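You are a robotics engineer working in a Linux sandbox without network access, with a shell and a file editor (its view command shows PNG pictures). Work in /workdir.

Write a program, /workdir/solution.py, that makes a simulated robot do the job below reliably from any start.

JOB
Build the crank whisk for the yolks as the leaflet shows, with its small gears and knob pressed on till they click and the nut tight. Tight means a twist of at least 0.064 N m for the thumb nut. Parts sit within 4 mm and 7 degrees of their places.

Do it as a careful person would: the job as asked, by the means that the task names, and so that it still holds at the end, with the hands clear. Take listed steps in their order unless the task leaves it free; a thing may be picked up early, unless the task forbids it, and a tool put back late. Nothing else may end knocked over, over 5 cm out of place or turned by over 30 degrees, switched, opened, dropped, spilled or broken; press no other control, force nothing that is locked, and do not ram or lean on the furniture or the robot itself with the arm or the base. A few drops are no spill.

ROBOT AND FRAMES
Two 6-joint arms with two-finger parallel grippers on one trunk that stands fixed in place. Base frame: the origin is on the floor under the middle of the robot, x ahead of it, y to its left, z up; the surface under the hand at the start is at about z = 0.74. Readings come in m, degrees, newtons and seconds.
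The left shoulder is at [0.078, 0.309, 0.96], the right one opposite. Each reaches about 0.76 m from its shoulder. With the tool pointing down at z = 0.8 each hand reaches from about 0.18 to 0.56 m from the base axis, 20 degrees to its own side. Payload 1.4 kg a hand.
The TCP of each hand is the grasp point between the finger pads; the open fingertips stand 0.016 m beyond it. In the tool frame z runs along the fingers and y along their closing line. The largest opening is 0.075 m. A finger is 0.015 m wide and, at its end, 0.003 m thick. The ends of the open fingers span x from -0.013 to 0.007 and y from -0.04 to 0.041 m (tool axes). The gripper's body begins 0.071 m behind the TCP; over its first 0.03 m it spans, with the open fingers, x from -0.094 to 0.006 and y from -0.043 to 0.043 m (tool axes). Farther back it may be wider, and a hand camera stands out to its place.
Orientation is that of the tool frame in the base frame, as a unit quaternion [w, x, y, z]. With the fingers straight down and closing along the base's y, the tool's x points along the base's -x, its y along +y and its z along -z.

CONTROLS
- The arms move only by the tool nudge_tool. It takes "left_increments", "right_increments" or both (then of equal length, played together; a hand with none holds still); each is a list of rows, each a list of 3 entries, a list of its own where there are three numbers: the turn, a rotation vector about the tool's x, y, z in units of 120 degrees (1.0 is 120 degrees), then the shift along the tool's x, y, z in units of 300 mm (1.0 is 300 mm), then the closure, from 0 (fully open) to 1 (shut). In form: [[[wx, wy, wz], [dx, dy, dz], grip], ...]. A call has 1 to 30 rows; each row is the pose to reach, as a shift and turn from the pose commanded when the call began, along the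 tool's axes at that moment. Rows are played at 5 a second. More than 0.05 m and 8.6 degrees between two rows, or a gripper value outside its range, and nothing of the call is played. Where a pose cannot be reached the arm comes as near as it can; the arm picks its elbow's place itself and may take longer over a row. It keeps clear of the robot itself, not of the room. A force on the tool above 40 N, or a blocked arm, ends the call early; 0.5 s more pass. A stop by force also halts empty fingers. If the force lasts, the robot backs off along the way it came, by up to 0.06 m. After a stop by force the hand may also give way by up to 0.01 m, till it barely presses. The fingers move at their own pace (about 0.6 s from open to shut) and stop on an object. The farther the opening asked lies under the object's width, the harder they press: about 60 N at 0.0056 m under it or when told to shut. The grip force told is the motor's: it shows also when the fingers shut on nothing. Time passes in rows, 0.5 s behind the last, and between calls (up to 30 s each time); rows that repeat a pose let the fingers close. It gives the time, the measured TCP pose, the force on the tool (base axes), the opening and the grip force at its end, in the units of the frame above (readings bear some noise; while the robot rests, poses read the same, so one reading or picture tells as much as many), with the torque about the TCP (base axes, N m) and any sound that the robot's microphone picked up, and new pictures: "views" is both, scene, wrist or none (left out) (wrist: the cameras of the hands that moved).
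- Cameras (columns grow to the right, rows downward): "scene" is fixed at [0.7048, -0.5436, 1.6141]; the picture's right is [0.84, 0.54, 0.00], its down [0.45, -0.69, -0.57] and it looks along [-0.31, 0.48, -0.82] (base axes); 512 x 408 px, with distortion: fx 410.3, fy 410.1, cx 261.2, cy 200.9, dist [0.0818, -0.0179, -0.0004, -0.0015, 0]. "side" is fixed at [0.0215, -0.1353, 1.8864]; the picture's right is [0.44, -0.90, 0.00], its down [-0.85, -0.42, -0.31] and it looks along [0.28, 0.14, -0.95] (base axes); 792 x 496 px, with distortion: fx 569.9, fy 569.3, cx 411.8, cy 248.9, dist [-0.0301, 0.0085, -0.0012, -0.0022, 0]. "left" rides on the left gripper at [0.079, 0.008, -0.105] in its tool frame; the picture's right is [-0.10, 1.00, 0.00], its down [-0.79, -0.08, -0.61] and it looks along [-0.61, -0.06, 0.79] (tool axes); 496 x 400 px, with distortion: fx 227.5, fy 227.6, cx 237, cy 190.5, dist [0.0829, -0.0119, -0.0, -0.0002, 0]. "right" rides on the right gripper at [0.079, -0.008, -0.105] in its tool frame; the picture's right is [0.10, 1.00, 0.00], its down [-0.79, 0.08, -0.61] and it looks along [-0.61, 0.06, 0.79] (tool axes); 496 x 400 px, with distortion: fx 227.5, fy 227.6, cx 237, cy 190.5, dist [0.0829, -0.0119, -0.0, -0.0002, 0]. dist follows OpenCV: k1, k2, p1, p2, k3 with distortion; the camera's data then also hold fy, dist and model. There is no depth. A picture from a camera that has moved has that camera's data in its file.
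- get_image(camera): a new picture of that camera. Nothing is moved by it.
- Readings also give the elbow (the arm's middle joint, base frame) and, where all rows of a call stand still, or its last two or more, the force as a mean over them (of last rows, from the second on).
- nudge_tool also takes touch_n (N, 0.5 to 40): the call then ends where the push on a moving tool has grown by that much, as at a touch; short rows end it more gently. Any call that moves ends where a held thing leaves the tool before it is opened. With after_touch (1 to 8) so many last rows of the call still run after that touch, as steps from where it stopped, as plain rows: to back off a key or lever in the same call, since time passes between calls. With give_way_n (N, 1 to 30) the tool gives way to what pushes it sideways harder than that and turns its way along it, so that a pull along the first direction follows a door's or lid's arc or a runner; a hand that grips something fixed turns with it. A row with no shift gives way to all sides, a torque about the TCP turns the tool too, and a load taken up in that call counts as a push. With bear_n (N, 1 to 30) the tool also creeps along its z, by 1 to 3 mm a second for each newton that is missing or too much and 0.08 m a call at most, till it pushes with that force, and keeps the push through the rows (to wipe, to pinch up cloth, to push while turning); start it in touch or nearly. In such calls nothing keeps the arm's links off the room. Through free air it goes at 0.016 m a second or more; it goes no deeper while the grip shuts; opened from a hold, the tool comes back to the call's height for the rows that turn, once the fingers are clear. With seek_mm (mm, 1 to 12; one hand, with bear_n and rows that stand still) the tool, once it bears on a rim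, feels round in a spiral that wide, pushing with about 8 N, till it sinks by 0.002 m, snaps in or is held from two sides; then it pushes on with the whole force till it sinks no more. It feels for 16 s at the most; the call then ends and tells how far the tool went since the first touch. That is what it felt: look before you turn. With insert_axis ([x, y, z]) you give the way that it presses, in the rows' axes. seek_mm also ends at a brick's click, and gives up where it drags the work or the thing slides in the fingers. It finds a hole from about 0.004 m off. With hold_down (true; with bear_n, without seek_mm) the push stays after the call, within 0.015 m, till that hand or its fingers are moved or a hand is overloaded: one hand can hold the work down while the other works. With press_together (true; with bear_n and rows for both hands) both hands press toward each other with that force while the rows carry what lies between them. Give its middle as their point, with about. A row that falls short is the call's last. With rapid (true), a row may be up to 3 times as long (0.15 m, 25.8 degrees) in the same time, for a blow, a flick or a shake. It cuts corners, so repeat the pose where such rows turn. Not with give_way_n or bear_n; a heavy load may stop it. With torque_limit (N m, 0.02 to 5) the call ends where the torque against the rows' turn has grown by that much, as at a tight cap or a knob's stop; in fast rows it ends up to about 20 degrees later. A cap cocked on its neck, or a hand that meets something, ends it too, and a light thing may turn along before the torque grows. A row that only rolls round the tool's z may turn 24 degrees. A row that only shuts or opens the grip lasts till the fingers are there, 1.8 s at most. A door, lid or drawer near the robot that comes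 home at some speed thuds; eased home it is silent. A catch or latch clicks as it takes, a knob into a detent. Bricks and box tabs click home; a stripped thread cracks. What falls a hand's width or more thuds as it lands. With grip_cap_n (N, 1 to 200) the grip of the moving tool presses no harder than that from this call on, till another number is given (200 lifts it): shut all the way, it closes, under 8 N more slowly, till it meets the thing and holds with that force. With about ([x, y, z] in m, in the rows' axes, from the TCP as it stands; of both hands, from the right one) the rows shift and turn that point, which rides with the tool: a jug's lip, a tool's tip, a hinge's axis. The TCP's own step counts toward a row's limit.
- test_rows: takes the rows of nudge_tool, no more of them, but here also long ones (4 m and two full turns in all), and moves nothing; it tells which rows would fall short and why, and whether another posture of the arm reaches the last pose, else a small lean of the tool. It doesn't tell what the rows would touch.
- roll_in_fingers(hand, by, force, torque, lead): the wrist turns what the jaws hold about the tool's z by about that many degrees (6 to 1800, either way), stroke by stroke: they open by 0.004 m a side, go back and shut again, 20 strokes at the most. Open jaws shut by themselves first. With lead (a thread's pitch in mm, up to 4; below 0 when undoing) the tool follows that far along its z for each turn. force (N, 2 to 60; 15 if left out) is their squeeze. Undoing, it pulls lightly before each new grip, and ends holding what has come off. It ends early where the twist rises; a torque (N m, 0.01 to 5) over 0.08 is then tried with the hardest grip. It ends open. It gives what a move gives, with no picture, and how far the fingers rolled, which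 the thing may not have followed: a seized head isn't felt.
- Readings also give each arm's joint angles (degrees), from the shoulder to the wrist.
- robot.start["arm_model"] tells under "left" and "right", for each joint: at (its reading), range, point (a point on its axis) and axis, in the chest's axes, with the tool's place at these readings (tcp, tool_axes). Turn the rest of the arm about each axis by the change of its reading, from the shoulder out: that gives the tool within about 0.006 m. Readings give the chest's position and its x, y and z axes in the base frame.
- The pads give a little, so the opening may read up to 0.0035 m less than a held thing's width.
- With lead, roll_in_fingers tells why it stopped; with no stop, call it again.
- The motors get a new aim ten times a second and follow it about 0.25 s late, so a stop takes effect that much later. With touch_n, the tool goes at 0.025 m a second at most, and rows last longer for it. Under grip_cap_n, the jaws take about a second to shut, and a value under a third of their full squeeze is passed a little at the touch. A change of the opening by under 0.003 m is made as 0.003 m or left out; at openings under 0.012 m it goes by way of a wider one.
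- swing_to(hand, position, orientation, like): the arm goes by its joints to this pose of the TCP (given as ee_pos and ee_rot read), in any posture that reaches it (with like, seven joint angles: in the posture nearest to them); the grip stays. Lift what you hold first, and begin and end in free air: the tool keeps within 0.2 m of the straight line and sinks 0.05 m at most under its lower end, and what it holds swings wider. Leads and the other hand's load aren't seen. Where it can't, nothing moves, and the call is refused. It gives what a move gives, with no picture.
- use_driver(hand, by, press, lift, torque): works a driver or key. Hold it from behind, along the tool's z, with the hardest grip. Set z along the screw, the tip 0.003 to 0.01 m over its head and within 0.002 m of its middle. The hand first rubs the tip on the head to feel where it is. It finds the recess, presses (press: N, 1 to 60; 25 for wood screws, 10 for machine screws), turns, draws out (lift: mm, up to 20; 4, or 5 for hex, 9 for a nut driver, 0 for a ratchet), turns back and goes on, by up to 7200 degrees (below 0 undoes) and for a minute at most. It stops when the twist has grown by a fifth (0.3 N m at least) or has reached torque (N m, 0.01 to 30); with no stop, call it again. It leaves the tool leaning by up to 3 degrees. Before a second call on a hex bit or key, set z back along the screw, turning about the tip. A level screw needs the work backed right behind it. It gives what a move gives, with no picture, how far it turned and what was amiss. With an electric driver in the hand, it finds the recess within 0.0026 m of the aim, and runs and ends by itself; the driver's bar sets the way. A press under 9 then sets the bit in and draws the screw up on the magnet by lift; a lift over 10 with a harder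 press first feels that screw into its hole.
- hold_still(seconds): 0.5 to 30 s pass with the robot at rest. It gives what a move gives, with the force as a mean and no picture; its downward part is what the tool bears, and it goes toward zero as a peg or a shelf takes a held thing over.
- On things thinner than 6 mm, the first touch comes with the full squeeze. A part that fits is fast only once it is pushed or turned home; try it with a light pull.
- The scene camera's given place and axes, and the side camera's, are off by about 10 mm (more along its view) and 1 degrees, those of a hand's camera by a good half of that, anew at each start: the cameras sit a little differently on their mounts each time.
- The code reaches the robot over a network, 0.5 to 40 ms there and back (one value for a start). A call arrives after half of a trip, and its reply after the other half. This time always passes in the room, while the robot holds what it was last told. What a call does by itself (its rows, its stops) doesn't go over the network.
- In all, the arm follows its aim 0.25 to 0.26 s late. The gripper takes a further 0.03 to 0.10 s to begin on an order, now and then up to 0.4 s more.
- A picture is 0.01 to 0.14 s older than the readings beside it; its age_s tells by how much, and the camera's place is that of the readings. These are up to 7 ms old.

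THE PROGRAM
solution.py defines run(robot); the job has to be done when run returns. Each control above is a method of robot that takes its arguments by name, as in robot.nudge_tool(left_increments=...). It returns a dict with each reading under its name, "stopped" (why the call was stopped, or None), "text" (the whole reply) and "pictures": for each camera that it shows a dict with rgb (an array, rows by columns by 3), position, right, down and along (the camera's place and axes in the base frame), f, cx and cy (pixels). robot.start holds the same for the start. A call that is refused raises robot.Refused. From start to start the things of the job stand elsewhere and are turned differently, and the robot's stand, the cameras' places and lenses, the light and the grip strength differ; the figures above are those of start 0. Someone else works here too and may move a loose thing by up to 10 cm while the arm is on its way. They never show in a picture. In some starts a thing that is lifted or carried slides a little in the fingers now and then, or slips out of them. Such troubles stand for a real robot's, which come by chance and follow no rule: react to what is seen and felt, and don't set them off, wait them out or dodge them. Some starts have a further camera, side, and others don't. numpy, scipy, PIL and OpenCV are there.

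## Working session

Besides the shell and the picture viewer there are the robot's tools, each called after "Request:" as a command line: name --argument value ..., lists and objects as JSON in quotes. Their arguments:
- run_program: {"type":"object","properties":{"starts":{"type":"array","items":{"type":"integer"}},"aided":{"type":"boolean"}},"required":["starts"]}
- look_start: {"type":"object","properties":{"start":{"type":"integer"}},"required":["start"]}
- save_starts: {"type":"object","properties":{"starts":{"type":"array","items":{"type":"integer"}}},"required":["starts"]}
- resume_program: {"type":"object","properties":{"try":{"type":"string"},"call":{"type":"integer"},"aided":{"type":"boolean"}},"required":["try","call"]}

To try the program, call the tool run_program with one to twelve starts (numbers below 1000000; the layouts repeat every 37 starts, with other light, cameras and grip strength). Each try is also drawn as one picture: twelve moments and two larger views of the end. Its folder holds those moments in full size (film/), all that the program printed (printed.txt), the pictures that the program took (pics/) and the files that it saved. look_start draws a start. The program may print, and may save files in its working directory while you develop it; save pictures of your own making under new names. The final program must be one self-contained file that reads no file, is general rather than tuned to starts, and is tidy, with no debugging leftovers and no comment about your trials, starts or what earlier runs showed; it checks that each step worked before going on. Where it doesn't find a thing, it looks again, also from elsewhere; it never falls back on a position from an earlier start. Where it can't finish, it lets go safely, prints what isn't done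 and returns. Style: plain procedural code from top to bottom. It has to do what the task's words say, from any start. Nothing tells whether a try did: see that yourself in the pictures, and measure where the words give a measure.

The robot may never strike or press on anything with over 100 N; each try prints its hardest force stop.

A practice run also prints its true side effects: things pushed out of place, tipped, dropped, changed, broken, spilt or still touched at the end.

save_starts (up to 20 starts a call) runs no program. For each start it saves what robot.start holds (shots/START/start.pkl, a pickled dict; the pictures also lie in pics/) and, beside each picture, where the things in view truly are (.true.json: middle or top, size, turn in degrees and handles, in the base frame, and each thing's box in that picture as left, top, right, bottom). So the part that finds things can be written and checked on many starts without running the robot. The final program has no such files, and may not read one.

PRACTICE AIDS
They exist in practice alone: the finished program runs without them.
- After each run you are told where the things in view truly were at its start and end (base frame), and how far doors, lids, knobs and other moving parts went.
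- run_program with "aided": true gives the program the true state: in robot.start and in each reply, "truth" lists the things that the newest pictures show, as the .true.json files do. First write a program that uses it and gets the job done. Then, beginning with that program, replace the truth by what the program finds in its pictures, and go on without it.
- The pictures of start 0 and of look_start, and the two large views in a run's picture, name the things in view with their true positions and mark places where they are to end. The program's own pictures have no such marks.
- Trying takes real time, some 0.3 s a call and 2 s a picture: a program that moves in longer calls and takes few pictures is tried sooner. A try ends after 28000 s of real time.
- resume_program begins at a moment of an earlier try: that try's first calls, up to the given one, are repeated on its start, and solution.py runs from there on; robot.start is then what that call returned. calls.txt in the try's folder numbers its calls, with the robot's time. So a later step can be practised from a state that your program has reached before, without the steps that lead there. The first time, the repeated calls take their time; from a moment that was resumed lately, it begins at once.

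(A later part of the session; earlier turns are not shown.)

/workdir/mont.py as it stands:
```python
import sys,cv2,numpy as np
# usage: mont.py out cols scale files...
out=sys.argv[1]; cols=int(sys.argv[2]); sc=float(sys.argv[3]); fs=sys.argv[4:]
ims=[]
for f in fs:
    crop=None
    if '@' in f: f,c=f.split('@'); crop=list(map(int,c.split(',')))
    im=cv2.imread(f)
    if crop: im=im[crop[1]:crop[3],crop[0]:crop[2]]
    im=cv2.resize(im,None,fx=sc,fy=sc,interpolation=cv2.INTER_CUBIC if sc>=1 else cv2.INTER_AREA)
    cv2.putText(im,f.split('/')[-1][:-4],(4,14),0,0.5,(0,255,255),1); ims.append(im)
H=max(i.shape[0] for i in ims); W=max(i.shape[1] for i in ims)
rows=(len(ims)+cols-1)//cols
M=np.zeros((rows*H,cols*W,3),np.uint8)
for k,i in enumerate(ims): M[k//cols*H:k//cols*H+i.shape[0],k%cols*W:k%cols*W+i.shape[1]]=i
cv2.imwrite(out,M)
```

Request:
run_program --starts '[100,217,220,222,229,700777,812345,216,500500,114,127,147]' --aided true

```text
start 100: the program ran to its end; ended at 3027 s after 2168 calls; force stops 0; side effects: none; picture: runs/050_start100/film.png
truly, at the start (base frame, m): beating bowl middle [0.534, 0.166, 0.784], turned -95.0 degrees; wire beater middle [0.484, 0.321, 0.765], turned -172.0 degrees; wire beater middle [0.705, 0.216, 0.756], turned 58.0 degrees; gear lid middle [0.614, 0.487, 0.789], turned -29.0 degrees; drive gear middle [0.65, -0.233, 0.776], turned -176.0 degrees; gear cover middle [0.625, -0.106, 0.767], turned -88.0 degrees; crank arm middle [0.466, 0.002, 0.757], turned 83.0 degrees; small gear middle [0.457, -0.247, 0.758], turned -18.0 degrees; small gear middle [0.347, 0.059, 0.748], turned 110.0 degrees; thumb nut middle [0.596, -0.327, 0.747], turned -98.0 degrees; crank knob middle [0.327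, -0.184, 0.752], turned -46.0 degrees; gear board middle [0.518, -0.15, 0.745], turned -90.0 degrees; beater board middle [0.497, 0.432, 0.753], turned -92.0 degrees
truly, at the end (base frame, m): beating bowl middle [0.406, 0.187, 0.784], turned 151.0 degrees; wire beater middle [0.432, 0.191, 0.796], turned 105.0 degrees; gear lid middle [0.429, 0.175, 0.857], turned 152.0 degrees; drive gear middle [0.394, 0.165, 0.859], turned -133.0 degrees; gear cover middle [0.407, 0.187, 0.85], turned 152.0 degrees; crank arm middle [0.391, 0.19, 0.878], turned 98.0 degrees; small gear middle [0.433, 0.191, 0.842], turned -39.0 degrees; small gear middle [0.395, 0.211, 0.842], turned -58.0 degrees; thumb nut middle [0.394, 0.165, 0.893], turned -46.0 degrees; crank knob middle [0.386, 0.223, 0.891], turned 100.0 degrees; beater board middle [0.497, 0.432, 0.753], turned -92.0 degrees

start 217: the program ran to its end; ended at 2442 s after 1921 calls; force stops 0; side effects: none; picture: runs/050_start217/film.png
truly, at the start (base frame, m): beating bowl middle [0.498, 0.23, 0.784], turned -90.0 degrees; wire beater middle [0.373, 0.291, 0.755], turned -90.0 degrees; wire beater middle [0.498, 0.369, 0.765], turned -87.0 degrees; gear lid middle [0.544, 0.6, 0.789], turned 154.0 degrees; drive gear middle [0.428, -0.202, 0.772], turned 68.0 degrees; gear cover middle [0.624, 0.04, 0.767], turned -101.0 degrees; crank arm middle [0.668, -0.125, 0.76], turned 76.0 degrees; small gear middle [0.399, 0.23, 0.748], turned -151.0 degrees; small gear middle [0.394, 0.132, 0.748], turned -51.0 degrees; thumb nut middle [0.584, -0.226, 0.747], turned 147.0 degrees; crank knob middle [0.44, 0.132, 0.752], turned -74.0 degrees; beater board middle [0.551, 0.491, 0.753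], turned -82.0 degrees; gear board middle [0.518, -0.05, 0.745], turned -90.0 degrees
truly, at the end (base frame, m): beating bowl middle [0.429, -0.047, 0.794], turned 149.0 degrees; wire beater middle [0.455, -0.044, 0.806], turned -129.0 degrees; wire beater middle [0.42, -0.022, 0.806], turned 86.0 degrees; gear lid middle [0.451, -0.062, 0.867], turned 148.0 degrees; drive gear middle [0.415, -0.069, 0.869], turned 28.0 degrees; gear cover middle [0.429, -0.048, 0.86], turned 149.0 degrees; crank arm middle [0.413, -0.044, 0.888], turned 95.0 degrees; small gear middle [0.454, -0.044, 0.852], turned 118.0 degrees; small gear middle [0.42, -0.022, 0.852], turned -50.0 degrees; thumb nut middle [0.415, -0.068, 0.903], turned 168.0 degrees; crank knob middle [0.41, -0.01, 0.901], turned -33.0 degrees; beater board middle [0.551, 0.491, 0.753], turned -82.0 degrees

start 220: the program ran to its end; ended at 1994 s after 1503 calls; force stops 0; side effects: none; picture: runs/050_start220/film.png
truly, at the start (base frame, m): beating bowl middle [0.405, 0.069, 0.784], turned -97.0 degrees; wire beater middle [0.381, 0.191, 0.755], turned -90.0 degrees; wire beater middle [0.349, 0.463, 0.765], turned -49.0 degrees; gear lid middle [0.521, 0.391, 0.789], turned 97.0 degrees; drive gear middle [0.284, -0.267, 0.776], turned 135.0 degrees; gear cover middle [0.422, -0.116, 0.767], turned -75.0 degrees; crank arm middle [0.251, -0.022, 0.75], turned -33.0 degrees; small gear middle [0.417, -0.377, 0.748], turned 12.0 degrees; small gear middle [0.283, -0.132, 0.758], turned 83.0 degrees; thumb nut middle [0.533, -0.366, 0.747], turned 29.0 degrees; crank knob middle [0.36, -0.302, 0.762], turned 87.0 degrees; gear board middle [0.418, -0.2, 0.745], turned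 -90.0 degrees; beater board middle [0.429, 0.37, 0.753], turned -84.0 degrees; whisk leaflet middle [0.725, 0.1, 0.873], turned -91.0 degrees
truly, at the end (base frame, m): beating bowl middle [0.35, 0.062, 0.784], turned -176.0 degrees; wire beater middle [0.37, 0.078, 0.796], turned 159.0 degrees; wire beater middle [0.328, 0.076, 0.796], turned 4.0 degrees; gear lid middle [0.376, 0.062, 0.857], turned -179.0 degrees; drive gear middle [0.35, 0.036, 0.859], turned -97.0 degrees; gear cover middle [0.349, 0.061, 0.85], turned -179.0 degrees; crank arm middle [0.334, 0.056, 0.878], turned 128.0 degrees; small gear middle [0.328, 0.076, 0.842], turned 106.0 degrees; small gear middle [0.37, 0.077, 0.842], turned 107.0 degrees; thumb nut middle [0.35, 0.036, 0.893], turned 89.0 degrees; crank knob middle [0.314, 0.082, 0.891], turned -119.0 degrees; beater board middle [0.429, 0.37, 0.753], turned -84.0 degrees; gear board middle [0.418, -0.2, 0.745], turned -90.0 degrees

start 222: the program ran to its end; ended at 2090 s after 1573 calls; force stops 0; side effects: none; picture: runs/050_start222/film.png
truly, at the start (base frame, m): beating bowl middle [0.359, 0.053, 0.784], turned -85.0 degrees; wire beater middle [0.257, 0.521, 0.755], turned -172.0 degrees; wire beater middle [0.485, 0.121, 0.755], turned 7.0 degrees; gear lid middle [0.435, 0.416, 0.789], turned -136.0 degrees; drive gear middle [0.558, -0.351, 0.771], turned 93.0 degrees; gear cover middle [0.332, -0.27, 0.767], turned 175.0 degrees; crank arm middle [0.227, -0.049, 0.75], turned 41.0 degrees; small gear middle [0.444, -0.137, 0.758], turned -70.0 degrees; small gear middle [0.322, -0.158, 0.758], turned 130.0 degrees; thumb nut middle [0.356, -0.38, 0.754], turned 8.0 degrees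; crank knob middle [0.384, -0.028, 0.752], turned -107.0 degrees; beater board middle [0.348, 0.352, 0.753], turned -94.0 degrees; gear board middle [0.384, -0.239, 0.745], turned -94.0 degrees
truly, at the end (base frame, m): beating bowl middle [0.359, 0.052, 0.784], turned -86.0 degrees; wire beater middle [0.342, 0.072, 0.796], turned -166.0 degrees; gear lid middle [0.358, 0.078, 0.857], turned -87.0 degrees; drive gear middle [0.384, 0.053, 0.859], turned 145.0 degrees; gear cover middle [0.359, 0.05, 0.85], turned -86.0 degrees; crank arm middle [0.364, 0.037, 0.878], turned -142.0 degrees; small gear middle [0.345, 0.029, 0.842], turned -32.0 degrees; small gear middle [0.342, 0.071, 0.842], turned -71.0 degrees; thumb nut middle [0.384, 0.053, 0.893], turned 148.0 degrees; crank knob middle [0.338, 0.017, 0.891], turned -132.0 degrees; beater board middle [0.348, 0.352, 0.753], turned -94.0 degrees; gear board middle [0.384, -0.239, 0.745], turned -94.0 degrees

start 229: the program ran to its end; ended at 2832 s after 2244 calls; force stops 0; side effects: none; picture: runs/050_start229/film.png
truly, at the start (base frame, m): beating bowl middle [0.483, -0.007, 0.784], turned -95.0 degrees; wire beater middle [0.621, 0.197, 0.756], turned -162.0 degrees; wire beater middle [0.376, -0.02, 0.755], turned 24.0 degrees; gear lid middle [0.545, 0.396, 0.789], turned -99.0 degrees; drive gear middle [0.624, -0.407, 0.771], turned 123.0 degrees; gear cover middle [0.618, -0.185, 0.767], turned -19.0 degrees; crank arm middle [0.352, -0.181, 0.76], turned 136.0 degrees; small gear middle [0.663, -0.068, 0.748], turned 172.0 degrees; small gear middle [0.34, -0.371, 0.75], turned -148.0 degrees; thumb nut middle [0.532, -0.437, 0.747], turned -176.0 degrees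; crank knob middle [0.334, -0.308, 0.752], turned 162.0 degrees; beater board middle [0.523, 0.33, 0.753], turned -87.0 degrees; gear board middle [0.512, -0.251, 0.745], turned -86.0 degrees
truly, at the end (base frame, m): beating bowl middle [0.409, 0.13, 0.784], turned 152.0 degrees; wire beater middle [0.399, 0.154, 0.796], turned 116.0 degrees; wire beater middle [0.435, 0.134, 0.796], turned 171.0 degrees; gear lid middle [0.432, 0.116, 0.857], turned 151.0 degrees; drive gear middle [0.396, 0.107, 0.859], turned -149.0 degrees; gear cover middle [0.408, 0.129, 0.85], turned 151.0 degrees; crank arm middle [0.393, 0.132, 0.878], turned 98.0 degrees; small gear middle [0.435, 0.134, 0.842], turned 17.0 degrees; small gear middle [0.399, 0.154, 0.842], turned -109.0 degrees; thumb nut middle [0.397, 0.108, 0.893], turned -106.0 degrees; crank knob middle [0.388, 0.165, 0.891], turned -145.0 degrees; beater board middle [0.523, 0.33, 0.753], turned -87.0 degrees; gear board middle [0.512, -0.251, 0.745], turned -86.0 degrees

start 700777: the program ran to its end; ended at 2606 s after 2040 calls; force stops 0; side effects: none; picture: runs/050_start700777/film.png
truly, at the start (base frame, m): beating bowl middle [0.464, 0.206, 0.784], turned -88.0 degrees; wire beater middle [0.433, 0.564, 0.763], turned -170.0 degrees; wire beater middle [0.307, 0.546, 0.755], turned 178.0 degrees; gear lid middle [0.557, 0.433, 0.789], turned 91.0 degrees; drive gear middle [0.526, -0.265, 0.772], turned 36.0 degrees; gear cover middle [0.582, 0.0, 0.766], turned -170.0 degrees; crank arm middle [0.585, 0.152, 0.75], turned 73.0 degrees; small gear middle [0.369, -0.061, 0.758], turned -81.0 degrees; small gear middle [0.275, -0.001, 0.748], turned 140.0 degrees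; thumb nut middle [0.317, -0.135, 0.757], turned -174.0 degrees; crank knob middle [0.643, -0.239, 0.752], turned 40.0 degrees; beater board middle [0.463, 0.432, 0.753], turned -95.0 degrees; gear board middle [0.47, -0.11, 0.745], turned -92.0 degrees
truly, at the end (base frame, m): beating bowl middle [0.35, 0.106, 0.784], turned -177.0 degrees; wire beater middle [0.328, 0.121, 0.796], turned -10.0 degrees; wire beater middle [0.37, 0.122, 0.796], turned 20.0 degrees; gear lid middle [0.376, 0.106, 0.857], turned -179.0 degrees; drive gear middle [0.35, 0.08, 0.859], turned 28.0 degrees; gear cover middle [0.348, 0.105, 0.85], turned -179.0 degrees; crank arm middle [0.335, 0.101, 0.878], turned 125.0 degrees; small gear middle [0.371, 0.122, 0.842], turned 126.0 degrees; small gear middle [0.328, 0.121, 0.842], turned -66.0 degrees; thumb nut middle [0.35, 0.081, 0.893], turned -173.0 degrees; crank knob middle [0.316, 0.128, 0.891], turned -176.0 degrees; beater board middle [0.465, 0.432, 0.753], turned -95.0 degrees

start 812345: the program ran to its end; ended at 2211 s after 1675 calls; force stops 0; side effects: none; picture: runs/050_start812345/film.png
truly, at the start (base frame, m): beating bowl middle [0.42, 0.217, 0.784], turned -63.0 degrees; wire beater middle [0.258, 0.472, 0.755], turned -27.0 degrees; wire beater middle [0.242, 0.152, 0.755], turned -30.0 degrees; gear lid middle [0.489, 0.546, 0.789], turned -106.0 degrees; drive gear middle [0.527, -0.271, 0.772], turned 164.0 degrees; gear cover middle [0.533, -0.02, 0.767], turned -179.0 degrees; crank arm middle [0.406, -0.043, 0.76], turned 147.0 degrees; small gear middle [0.225, 0.081, 0.748], turned -176.0 degrees; small gear middle [0.275, 0.057, 0.748], turned -7.0 degrees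; thumb nut middle [0.351, -0.128, 0.757], turned 92.0 degrees; crank knob middle [0.36, -0.197, 0.762], turned 24.0 degrees; beater board middle [0.433, 0.476, 0.753], turned -91.0 degrees
truly, at the end (base frame, m): beating bowl middle [0.418, 0.214, 0.784], turned -61.0 degrees; wire beater middle [0.413, 0.188, 0.796], turned 90.0 degrees; wire beater middle [0.394, 0.225, 0.796], turned -178.0 degrees; gear lid middle [0.406, 0.238, 0.857], turned -63.0 degrees; drive gear middle [0.44, 0.225, 0.859], turned -91.0 degrees; gear cover middle [0.419, 0.214, 0.85], turned -64.0 degrees; crank arm middle [0.429, 0.203, 0.878], turned -117.0 degrees; small gear middle [0.412, 0.188, 0.842], turned 57.0 degrees; small gear middle [0.393, 0.226, 0.842], turned 10.0 degrees; thumb nut middle [0.44, 0.225, 0.893], turned 139.0 degrees; crank knob middle [0.414, 0.173, 0.891], turned 110.0 degrees; beater board middle [0.433, 0.476, 0.753], turned -91.0 degrees

start 216: the program ran to its end; ended at 2632 s after 1496 calls; force stops 0; side effects: whisk beater on the floor; picture: runs/050_start216/film.png
truly, at the start (base frame, m): beating bowl middle [0.478, 0.155, 0.784], turned -91.0 degrees; wire beater middle [0.554, 0.266, 0.755], turned 36.0 degrees; wire beater middle [0.341, 0.05, 0.755], turned -9.0 degrees; gear lid middle [0.586, 0.446, 0.789], turned 169.0 degrees; drive gear middle [0.625, -0.286, 0.776], turned 79.0 degrees; gear cover middle [0.612, -0.094, 0.767], turned -34.0 degrees; crank arm middle [0.457, -0.093, 0.76], turned 136.0 degrees; small gear middle [0.313, -0.084, 0.748], turned 130.0 degrees; small gear middle [0.496, -0.292, 0.758], turned -177.0 degrees; thumb nut middle [0.43, -0.285, 0.757], turned -47.0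 degrees; crank knob middle [0.358, 0.013, 0.752], turned -66.0 degrees; gear board middle [0.508, -0.176, 0.745], turned -88.0 degrees; beater board middle [0.514, 0.435, 0.753], turned -91.0 degrees
truly, at the end (base frame, m): beating bowl middle [0.451, 0.16, 0.784], turned 152.0 degrees; wire beater middle [0.439, 0.183, 0.796], turned 116.0 degrees; wire beater middle [0.368, -0.652, 0.015], turned -152.0 degrees; gear lid middle [0.586, 0.446, 0.789], turned 169.0 degrees; drive gear middle [0.625, -0.286, 0.776], turned 79.0 degrees; gear cover middle [0.612, -0.094, 0.767], turned -34.0 degrees; crank arm middle [0.457, -0.093, 0.76], turned 136.0 degrees; small gear middle [0.313, -0.084, 0.748], turned 130.0 degrees; small gear middle [0.496, -0.292, 0.758], turned -177.0 degrees; thumb nut middle [0.43, -0.285, 0.757], turned -47.0 degrees; crank knob middle [0.361, 0.004, 0.752], turned -52.0 degrees; beater board middle [0.514, 0.435, 0.753], turned -91.0 degrees
Not done: no beater is to be seen
Not done: not fitted: beater, lid, small gear, small gear, drive gear, cover, crank, nut, knob

start 500500: the program ran to its end; ended at 883 s after 526 calls; force stops 0; side effects: none; picture: runs/050_start500500/film.png
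truly, at the start (base frame, m): beating bowl middle [0.448, 0.18, 0.784], turned -90.0 degrees; wire beater middle [0.385, 0.33, 0.763], turned -52.0 degrees; wire beater middle [0.498, 0.318, 0.755], turned 114.0 degrees; gear lid middle [0.464, 0.582, 0.789], turned -121.0 degrees; drive gear middle [0.583, -0.228, 0.776], turned -87.0 degrees; gear cover middle [0.328, -0.139, 0.767], turned 59.0 degrees; crank arm middle [0.596, 0.23, 0.75], turned 154.0 degrees; small gear middle [0.419, 0.002, 0.758], turned 6.0 degrees; small gear middle [0.347, 0.231, 0.748], turned 96.0 degrees; thumb nut middle [0.407, 0.073, 0.747], turned -14.0 degrees; crank knob middle [0.557, -0.032, 0.762], turned 161.0 degrees; beater board middle [0.482, 0.467, 0.753], turned -71.0 degrees; gear board middle [0.478, -0.132, 0.745], turned -100.0 degrees
truly, at the end (base frame, m): beating bowl middle [0.359, -0.337, 0.784], turned 34.0 degrees; wire beater middle [0.354, -0.34, 0.763], turned -153.0 degrees; wire beater middle [0.498, 0.318, 0.755], turned 114.0 degrees; gear lid middle [0.464, 0.582, 0.789], turned -121.0 degrees; drive gear middle [0.583, -0.228, 0.776], turned -87.0 degrees; gear cover middle [0.328, -0.139, 0.767], turned 59.0 degrees; crank arm middle [0.596, 0.23, 0.75], turned 154.0 degrees; small gear middle [0.419, 0.002, 0.758], turned 6.0 degrees; small gear middle [0.347, 0.231, 0.748], turned 96.0 degrees; thumb nut middle [0.407, 0.073, 0.747], turned -14.0 degrees; crank knob middle [0.557, -0.032, 0.762], turned 161.0 degrees; beater board middle [0.482, 0.467, 0.753], turned -71.0 degrees
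Not done: the left hand finds no way
Not done: not fitted: beater, beater, lid, small gear, small gear, drive gear, cover, crank, nut, knob
Not done: the left hand finds no way
Not done: the left hand finds no way

start 114: the program ran to its end; ended at 2270 s after 1792 calls; force stops 0; side effects: none; picture: runs/050_start114/film.png
truly, at the start (base frame, m): beating bowl middle [0.548, 0.13, 0.784], turned -90.0 degrees; wire beater middle [0.402, 0.479, 0.756], turned 70.0 degrees; wire beater middle [0.41, 0.073, 0.755], turned -133.0 degrees; gear lid middle [0.625, 0.431, 0.789], turned -61.0 degrees; drive gear middle [0.496, -0.319, 0.773], turned 104.0 degrees; gear cover middle [0.668, -0.064, 0.767], turned 109.0 degrees; crank arm middle [0.67, 0.119, 0.75], turned 123.0 degrees; small gear middle [0.526, 0.014, 0.748], turned 8.0 degrees; small gear middle [0.467, -0.04, 0.758], turned -150.0 degrees; thumb nut middle [0.51, -0.151, 0.757], turned -44.0 degrees; crank knob middle [0.708, -0.412, 0.752], turned -60.0 degrees; beater board middle [0.552, 0.397, 0.753], turned -107.0 degrees; gear board middle [0.583, -0.17, 0.745], turned -89.0 degrees
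truly, at the end (base frame, m): beating bowl middle [0.449, 0.192, 0.784], turned 150.0 degrees; wire beater middle [0.44, 0.216, 0.796], turned 130.0 degrees; wire beater middle [0.476, 0.194, 0.796], turned 133.0 degrees; gear lid middle [0.472, 0.177, 0.857], turned 149.0 degrees; drive gear middle [0.436, 0.17, 0.859], turned -143.0 degrees; gear cover middle [0.449, 0.191, 0.85], turned 149.0 degrees; crank arm middle [0.434, 0.195, 0.878], turned 95.0 degrees; small gear middle [0.476, 0.194, 0.842], turned 22.0 degrees; small gear middle [0.44, 0.216, 0.842], turned -129.0 degrees; thumb nut middle [0.436, 0.17, 0.893], turned 23.0 degrees; crank knob middle [0.431, 0.228, 0.891], turned -73.0 degrees; beater board middle [0.552, 0.397, 0.753], turned -107.0 degrees

start 127: the program ran to its end; ended at 2258 s after 1727 calls; force stops 0; side effects: none; picture: runs/050_start127/film.png
truly, at the start (base frame, m): beating bowl middle [0.516, 0.1, 0.784], turned -98.0 degrees; wire beater middle [0.366, 0.222, 0.755], turned -23.0 degrees; wire beater middle [0.642, 0.035, 0.755], turned 116.0 degrees; gear lid middle [0.605, 0.429, 0.789], turned 118.0 degrees; drive gear middle [0.468, -0.178, 0.776], turned -1.0 degrees; gear cover middle [0.64, -0.104, 0.766], turned -90.0 degrees; crank arm middle [0.581, -0.367, 0.75], turned -177.0 degrees; small gear middle [0.311, 0.067, 0.748], turned -78.0 degrees; small gear middle [0.327, -0.204, 0.748], turned -153.0 degrees; thumb nut middle [0.426, -0.31, 0.757], turned 94.0 degrees; crank knob middle [0.361, 0.011, 0.752], turned 109.0 degrees; gear board middle [0.518, -0.2, 0.745], turned -90.0 degrees
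truly, at the end (base frame, m): beating bowl middle [0.437, 0.114, 0.784], turned 125.0 degrees; wire beater middle [0.438, 0.14, 0.796], turned 81.0 degrees; wire beater middle [0.463, 0.106, 0.796], turned 120.0 degrees; gear lid middle [0.452, 0.092, 0.857], turned 125.0 degrees; drive gear middle [0.416, 0.099, 0.859], turned -5.0 degrees; gear cover middle [0.438, 0.114, 0.85], turned 124.0 degrees; crank arm middle [0.425, 0.123, 0.878], turned 70.0 degrees; small gear middle [0.439, 0.14, 0.842], turned 106.0 degrees; small gear middle [0.463, 0.106, 0.842], turned -154.0 degrees; thumb nut middle [0.416, 0.099, 0.893], turned -162.0 degrees; crank knob middle [0.436, 0.154, 0.891], turned -115.0 degrees; beater board middle [0.527, 0.391, 0.753], turned -89.0 degrees

start 147: the program ran to its end; ended at 2052 s after 1600 calls; force stops 0; side effects: none; picture: runs/050_start147/film.png
truly, at the start (base frame, m): beating bowl middle [0.424, 0.199, 0.784], turned -106.0 degrees; wire beater middle [0.226, 0.405, 0.755], turned 13.0 degrees; wire beater middle [0.536, 0.547, 0.765], turned -151.0 degrees; gear lid middle [0.421, 0.421, 0.789], turned -15.0 degrees; drive gear middle [0.284, -0.105, 0.776], turned -20.0 degrees; gear cover middle [0.526, -0.204, 0.764], turned 172.0 degrees; crank arm middle [0.228, 0.009, 0.75], turned -111.0 degrees; small gear middle [0.559, 0.126, 0.748], turned 148.0 degrees; small gear middle [0.269, 0.105, 0.748], turned 137.0 degrees; thumb nut middle [0.376, -0.211, 0.747], turned -32.0 degrees; crank knob middle [0.387, 0.05, 0.762], turned 137.0 degrees; gear board middle [0.418, -0.05, 0.745], turned -90.0 degrees; beater board middle [0.4, 0.538, 0.753], turned -101.0 degrees
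truly, at the end (base frame, m): beating bowl middle [0.424, 0.199, 0.784], turned -107.0 degrees; wire beater middle [0.403, 0.184, 0.796], turned 89.0 degrees; wire beater middle [0.415, 0.224, 0.796], turned 112.0 degrees; gear lid middle [0.431, 0.225, 0.857], turned -107.0 degrees; drive gear middle [0.447, 0.192, 0.859], turned 25.0 degrees; gear cover middle [0.424, 0.2, 0.85], turned -107.0 degrees; crank arm middle [0.423, 0.184, 0.878], turned -161.0 degrees; small gear middle [0.403, 0.184, 0.842], turned -58.0 degrees; small gear middle [0.415, 0.224, 0.842], turned -28.0 degrees; thumb nut middle [0.447, 0.192, 0.893], turned 10.0 degrees; crank knob middle [0.392, 0.173, 0.891], turned -107.0 degrees; beater board middle [0.4, 0.538, 0.753], turned -101.0 degrees
```

```bash
cd /workdir; W=230 ./L 050_start500500 | grep -v "^\[.*base bowl" | head -70
```

```text
== 050_start500500
[152 51s] survey 48 0.262
[215 206s] seek 2 [] {'bowl': ['b1.29']}
[215 206s] CHECKPOINT survey
[227 209s] inspect bowl [1.1, 1.27] trust 1.265 moved [1.45 -0.44 -0.17] tilt 0.046
[227 221s] place 0.466 0.466 [0.34 -0.33] 30.0
[233 221s] inspect cover [1.34] trust 1.339 moved [0.4 -0.45 -0.13] tilt 0.341
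[241 222s] in sight 1.0
[241 222s] hover bowl 1.38 [-0.35 -0.54 -0.13]
[262 222s] gripped bowl gap 5.3 55.0 off [1.41 1.13 0.18]
[274 223s] put bowl [1.14 -0.52 1.26] gap 5.2
[284 234s] inspect bowl [0.55, 1.07] trust 1.073 moved [3.48 -4.94 -1.11] tilt 0.021
[290 235s] inspect beater [1.39] trust 1.395 moved [-0.75 -2.02 2.06] tilt 115.214
[290 239s] plan beater left direct inf cost 6.836 lean -60 take 0.654 own 2.479 stage
[298 242s] inspect small gear [1.91, 1.92] trust 1.916 moved [0.41 -0.13 -0.05] tilt 0.012
[304 245s] inspect small gear [2.11, 2.11] trust 2.11 moved [0.43 -0.06 -0.03] tilt 0.033
[312 246s] inspect nut [1.19, 1.18] trust 1.187 moved [0.31 -0.04 -0.06] tilt 0.01
[318 246s] in sight 1.0
[318 247s] hover beater 1.16 [-0.5 1.9 -1.79]
[329 247s] gripped beater gap 4.5 55.8 off [-0.18 0.52 -0.35]
[339 247s] put beater [-0.34 0.55 -0.31] gap 4.5
[349 249s] inspect beater [0.84, 1.09] trust 1.091 moved [2. -1.02 -0.9 ] tilt 106.566
[349 251s] plan beater left direct 4.827 cost 4.827 lean 72 take 1.199 own 2.831 
[353 251s] in sight 1.0
[353 252s] hover beater 1.152 [1.36 -2.33 -1.15]
[362 252s] gripped beater gap 4.8 55.2 off [0.81 -0.28 0.31]
[376 254s] hold beater 1.448 [-17.1 -1.26 36.04 -36.42 -26.01 -22.61]
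[376 254s] room [-8.24 -8.24] [12.] 107.572
[376 254s] TROUBLE the beater cannot be brought home as it is held ['attempt', 'fit_part', 'place_part', 'line_up']
[380 256s] no view 1 ['right']
[380 256s] no view 1.3 ['right']
[385 258s] no view 1 ['right']
[385 258s] no view 1.3 ['right']
[392 264s] inspect lid [1.02, 1.04] trust 1.036 moved [1.98 -1.72 -1.24] tilt 0.486
[392 264s] no view 1 ['right']
[392 264s] no view 1.3 ['right']
[395 264s] no view 1 ['right']
[395 264s] no view 1.3 ['right']
[398 267s] inspect beater [0.78, 0.84] trust 0.842 moved [1.02 -0.39 -0.02] tilt 106.069
[398 277s] TROUBLE the left hand finds no way ['attempt', 'recover', 'put_aside', 'put', 'go_to']
[400 287s] TROUBLE the left hand finds no way ['attempt', 'recover', 'put_aside', 'put', 'go_to']
[402 296s] TROUBLE the left hand finds no way ['attempt', 'recover', 'put_aside', 'put', 'go_to']
[404 307s] TROUBLE the left hand finds no way ['attempt', 'recover', 'put_aside', 'put', 'go_to']
[406 318s] TROUBLE the left hand finds no way ['attempt', 'recover', 'put_aside', 'put', 'go_to']
[408 330s] TROUBLE the left hand finds no way ['attempt', 'recover', 'put_aside', 'put', 'go_to']
[410 340s] TROUBLE the left hand finds no way ['attempt', 'recover', 'put_aside', 'put', 'go_to']
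[412 351s] TROUBLE the left hand finds no way ['attempt', 'recover', 'put_aside', 'put', 'go_to']
[414 363s] TROUBLE the left hand finds no way ['attempt', 'recover', 'put_aside', 'put', 'go_to']
[416 375s] TROUBLE the left hand finds no way ['attempt', 'recover', 'put_aside', 'put', 'go_to']
[418 383s] TROUBLE the left hand finds no way ['attempt', 'recover', 'put_aside', 'put', 'go_to']
[420 392s] no view 1 ['right']
[420 392s] no view 1.3 ['right']
[423 393s] no view 1 ['right']
[423 393s] no view 1.3 ['right']
[426 398s] inspect lid [1.04, 1.04] trust 1.042 moved [2. 1.78 -0.59] tilt 0.291
[426 400s] no view 1 ['right']
[426 400s] no view 1.3 ['right']
[429 401s] no view 1 ['right']
[429 401s] no view 1.3 ['right']
[435 402s] > nudge the left forearm leant on something, up to 8 N
[435 402s] RESYNC right [0.16 4.46 -16.34] [-2.93 -0.78 -0.33] [-0.15 -0.05 -0.04 -0.07 -0.08 0.02]
[436 402s] > swing the left forearm leant on something, up to 7 N
[437 404s] inspect beater [0.54, 0.9] trust 0.9 moved [-10.69 0.62 0.39] tilt 97.406
[508 420s] held up at 0.0 [2.27 -1.78 5.49]
[522 431s] RESYNC left [0.51 -10.85 -2.33] [-2.48 0.25 -1.3 ] [1.02 0.25 -0.27 -1.3 1.44 -0.47]
[526 431s] JUDGE ('beate', -6, 0, 23, 173, 107) ('beate', 482, 465, 15, 80, 105) ('lid', 601, 703, 49, -155, 0) ('gear', 247, -35, 36, -121, 0) ('cover', 85, 181, 27, 25, 0) ('arm', 514, 338, 10, 120, 0) ('gear', 239, 247, 18, -28
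```

```bash
cd /workdir && W=230 ./L 050_start216 | grep -v "^\[.*base bowl" | head -64
```

```text
== 050_start216
[154 48s] survey 48 0.225
[155 160s] CHECKPOINT survey
[167 163s] inspect bowl [1.22, 1.22] trust 1.224 moved [1.31 0.5 -0.03] tilt 0.011
[167 166s] place 0.408 0.412 [0.45 0.16] 150.0
[173 167s] inspect knob [1.52, 1.51] trust 1.518 moved [0.08 0.18 0.28] tilt 82.07
[179 171s] inspect beater [0.94, 0.97] trust 0.972 moved [0.55 0.61 0.42] tilt 105.107
[185 174s] inspect beater [0.92, 0.94] trust 0.944 moved [1.43 -1.99 -4.93] tilt 107.253
[191 174s] in sight 1.0
[191 175s] hover bowl 1.148 [0.22 -0.67 -0.85]
[208 175s] gripped bowl gap 4.8 59.0 off [-0.56 0.09 -0.37]
[218 175s] put bowl [0.76 0.12 0.14] gap 4.8
[228 181s] inspect bowl [0.72, 1.24] trust 1.238 moved [1.41 -1.73 -0.04] tilt 0.042
[234 185s] inspect beater [1.1, 1.2] trust 1.198 moved [-3.44 -1.42 -1.03] tilt 106.509
[234 188s] plan beater right direct inf cost 6.623 lean -60 take 0.4 own 2.479 stage
[240 191s] inspect small gear [2.04, 2.04] trust 2.038 moved [0.54 -0.2 0.01] tilt 0.019
[250 193s] inspect small gear [2.22, 2.22] trust 2.22 moved [0.01 0.39 -0.05] tilt 0.032
[256 195s] inspect nut [1.22, 1.22] trust 1.223 moved [0.04 0.05 -0.06] tilt 0.008
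[264 196s] inspect crank [1.37] trust 1.366 moved [0.54 -0.11 -0.1 ] tilt 0.051
[268 196s] in sight 1.0
[268 196s] hover beater 1.367 [1.63 0.13 -1.68]
[277 196s] gripped beater gap 4.4 59.1 off [0.03 -0.09 -0.57]
[287 197s] put beater [-0.14 -0.38 -0.64] gap 4.4
[297 200s] inspect beater [1.11, 1.28] trust 1.277 moved [-3.03 3.98 1.07] tilt 104.333
[297 203s] plan beater right direct 4.188 cost 4.188 lean 72 take 0.894 own 2.831 
[301 203s] in sight 1.0
[301 204s] hover beater 1.325 [-0.32 -0.66 -0.59]
[310 204s] gripped beater gap 4.6 59.3 off [0.04 -0.39 -0.76]
[320 206s] hold beater 0.341 [-4.53 4.95 -2.28 -2.77 -1.79 2.17]
[322 208s] hold beater 0.76 [-32.28 -0.96 50.81 0.53 -37.35 -0.46]
[322 208s] room [8.56 -3.64] [12.] 104.651
[322 208s] TROUBLE the beater cannot be brought home as it is held ['attempt', 'fit_part', 'place_part', 'line_up']
[336 209s] held up at 0.006 [0.91 0.09 12.44]
[336 209s] put beater [0.91 0.09 12.44] gap 4.4
[338 209s] > nudge heard: thud
[346 211s] inspect beater [-0.04, 0.17] trust 0.173 moved [24.56 -6.47 -26.23] tilt 105.948
[357 254s] seek 0.17 ['beater'] {'beater': ['b0.00', 'b0.56', 'b0.00', 'b0.00', 'b0.00', 'b0.00', 'b0.60']}
[425 306s] seek 2 ['beater'] {'beater': ['b0.62', 'b0.00', 'b0.00', 'b0.00', 'b0.00', 'b0.00', 'b0.53', 'b0.00']}
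[445 353s] search whisk beater [0.22 0.25 0.26 0.21 0.36 0.32 0.31 0.31 0.29 0.06 0.12 0.2 ] 12
[513 399s] seek 2 [] {'beater': ['b0.00', 'b0.00', 'b0.00', 'b0.00', 'b0.53', 'b0.00', 'b0.00', 'b0.00', 'b0.00']}
[521 402s] inspect beater [0.75, 0.91] trust 0.907 moved [0.72 1.21 0.85] tilt 104.931
[521 405s] plan beater left direct inf cost 10.888 lean 102 take 1.11 own 5.513 stage
[527 406s] inspect knob [0.44, 1.49] trust 1.487 moved [3.05 -9.25 0.58] tilt 80.276
[535 407s] inspect cover [1.43] trust 1.434 moved [0.31 -0.14 0.46] tilt 0.357
[541 408s] inspect crank [1.49] trust 1.493 moved [-0.09 0.02 0.06] tilt 0.027
[547 408s] inspect beater [1.41] trust 1.415 moved [-2.53 1.35 3.5 ] tilt 106.419
[547 411s] plan beater left direct inf cost 11.142 lean 114 take 1.06 own 6.278 stage
[551 411s] in sight 1.0
[551 411s] hover beater 1.15 [1.75 -0.98 -0.53]
[566 411s] gripped beater gap 4.6 58.6 off [-0.93 0.96 -3.46]
[576 411s] put beater [-0.3 1.05 -0.21] gap 4.6
[586 414s] inspect beater [1.13, 1.37] trust 1.369 moved [3.33 1.64 -0.84] tilt 106.401
[586 415s] plan beater left direct 7.371 cost 7.371 lean 78 take 1.771 own 3.584 
[590 416s] in sight 1.0
[590 416s] hover beater 1.154 [1.06 0.57 -0.61]
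[601 416s] gripped beater gap 4.6 59.5 off [-0.89 0.26 -1.07]
[611 418s] hold beater 1.351 [1.04 -0.22 7.03 1.25 -1.43 -0.77]
[611 418s] room [17.01 17.03] [6.17] 0.816
[619 418s] CHECKPOINT over beater
[623 419s] hold beater 1.073 [0.34 -0.1 -1.29 -0.26 1.71 0.52]
[623 419s] change [-0.84 -0.53 -0.03 -0.24 1.77 0.09]
[627 421s] hold beater 1.217 [-0.01 -0.3 -0.45 -0.66 -1.5 -0.43]
[627 421s] change [0.01 -0.39 0.12 0.42 -1.47 0.52]
[631 422s] hold beater 1.148 [0.25 -0.02 -0.82 -0.51 0.78 -0.03]
```

```bash
cd /workdir && ls runs/050_start500500/*.jpg runs/050_start216/*.jpg | tr '\n' ' '; python mont.py tmp/a.png 1 1.0 runs/050_start500500/s0353_hoverbeater.jpg runs/050_start500500/s0376_seatbeater.jpg runs/050_start216/s0320_seatbeater.jpg runs/050_start216/s0322_seatbeater.jpg
```

```text
runs/050_start216/s0167_inspectbowl.jpg runs/050_start216/s0173_inspectknob.jpg runs/050_start216/s0179_inspectbeater.jpg runs/050_start216/s0185_inspectbeater.jpg runs/050_start216/s0191_hoverbowl.jpg runs/050_start216/s0228_inspectbowl.jpg runs/050_start216/s0234_inspectbeater.jpg runs/050_start216/s0240_inspectsmallgear.jpg runs/050_start216/s0250_inspectsmallgear.jpg runs/050_start216/s0256_inspectnut.jpg runs/050_start216/s0264_inspectcrank.jpg runs/050_start216/s0268_hoverbeater.jpg runs/050_start216/s0297_inspectbeater.jpg runs/050_start216/s0301_hoverbeater.jpg runs/050_start216/s0320_seatbeater.jpg runs/050_start216/s0322_seatbeater.jpg runs/050_start216/s0346_inspectbeater.jpg runs/050_start216/s0445_deckbeater.jpg runs/050_start216/s0521_inspectbeater.jpg runs/050_start216/s0527_inspectknob.jpg runs/050_start216/s0535_inspectcover.jpg runs/050_start216/s0541_inspectcrank.jpg runs/050_start216/s0547_inspectbeater.jpg runs/050_start216/s0551_hoverbeater.jpg runs/050_start216/s0586_inspectbeater.jpg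 runs/050_start216/s0590_hoverbeater.jpg runs/050_start216/s0611_seatbeater.jpg runs/050_start216/s0623_seatbeater.jpg runs/050_start216/s0627_seatbeater.jpg runs/050_start216/s0631_seatbeater.jpg runs/050_start216/s0657_seatbeater.jpg runs/050_start216/s0673_checkbeater.jpg runs/050_start216/s0681_inspectbeater.jpg runs/050_start216/s0785_deckbeater.jpg runs/050_start216/s0861_inspectbeater.jpg runs/050_start216/s0956_deckbeater.jpg runs/050_start216/s1030_inspectbeater.jpg runs/050_start216/s1123_deckbeater.jpg runs/050_start216/s1209_deckbeater.jpg runs/050_start216/s1289_deckbeater.jpg runs/050_start216/s1359_inspectbeater.jpg runs/050_start216/s1460_deckbeater.jpg runs/050_start216/s1468_inspectlid.jpg runs/050_start500500/s0227_inspectbowl.jpg runs/050_start500500/s0233_inspectcover.jpg runs/050_start500500/s0241_hoverbowl.jpg runs/050_start500500/s0284_inspectbowl.jpg runs/050_start500500/s0290_inspectbeater.jpg runs/050_start500500/s0298_inspectsmallgear.jpg runs/050_start500500/s0304_inspectsmallgear.jpg runs/050_start500500/s0312_inspectnut.jpg runs/050_start500500/s0318_hoverbeater.jpg runs/050_start500500/s0349_inspectbeater.jpg runs/050_start500500/s0353_hoverbeater.jpg runs/050_start500500/s0376_seatbeater.jpg runs/050_start500500/s0392_inspectlid.jpg runs/050_start500500/s0398_inspectbeater.jpg runs/050_start500500/s0426_inspectlid.jpg runs/050_start500500/s0437_inspectbeater.jpg 
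```

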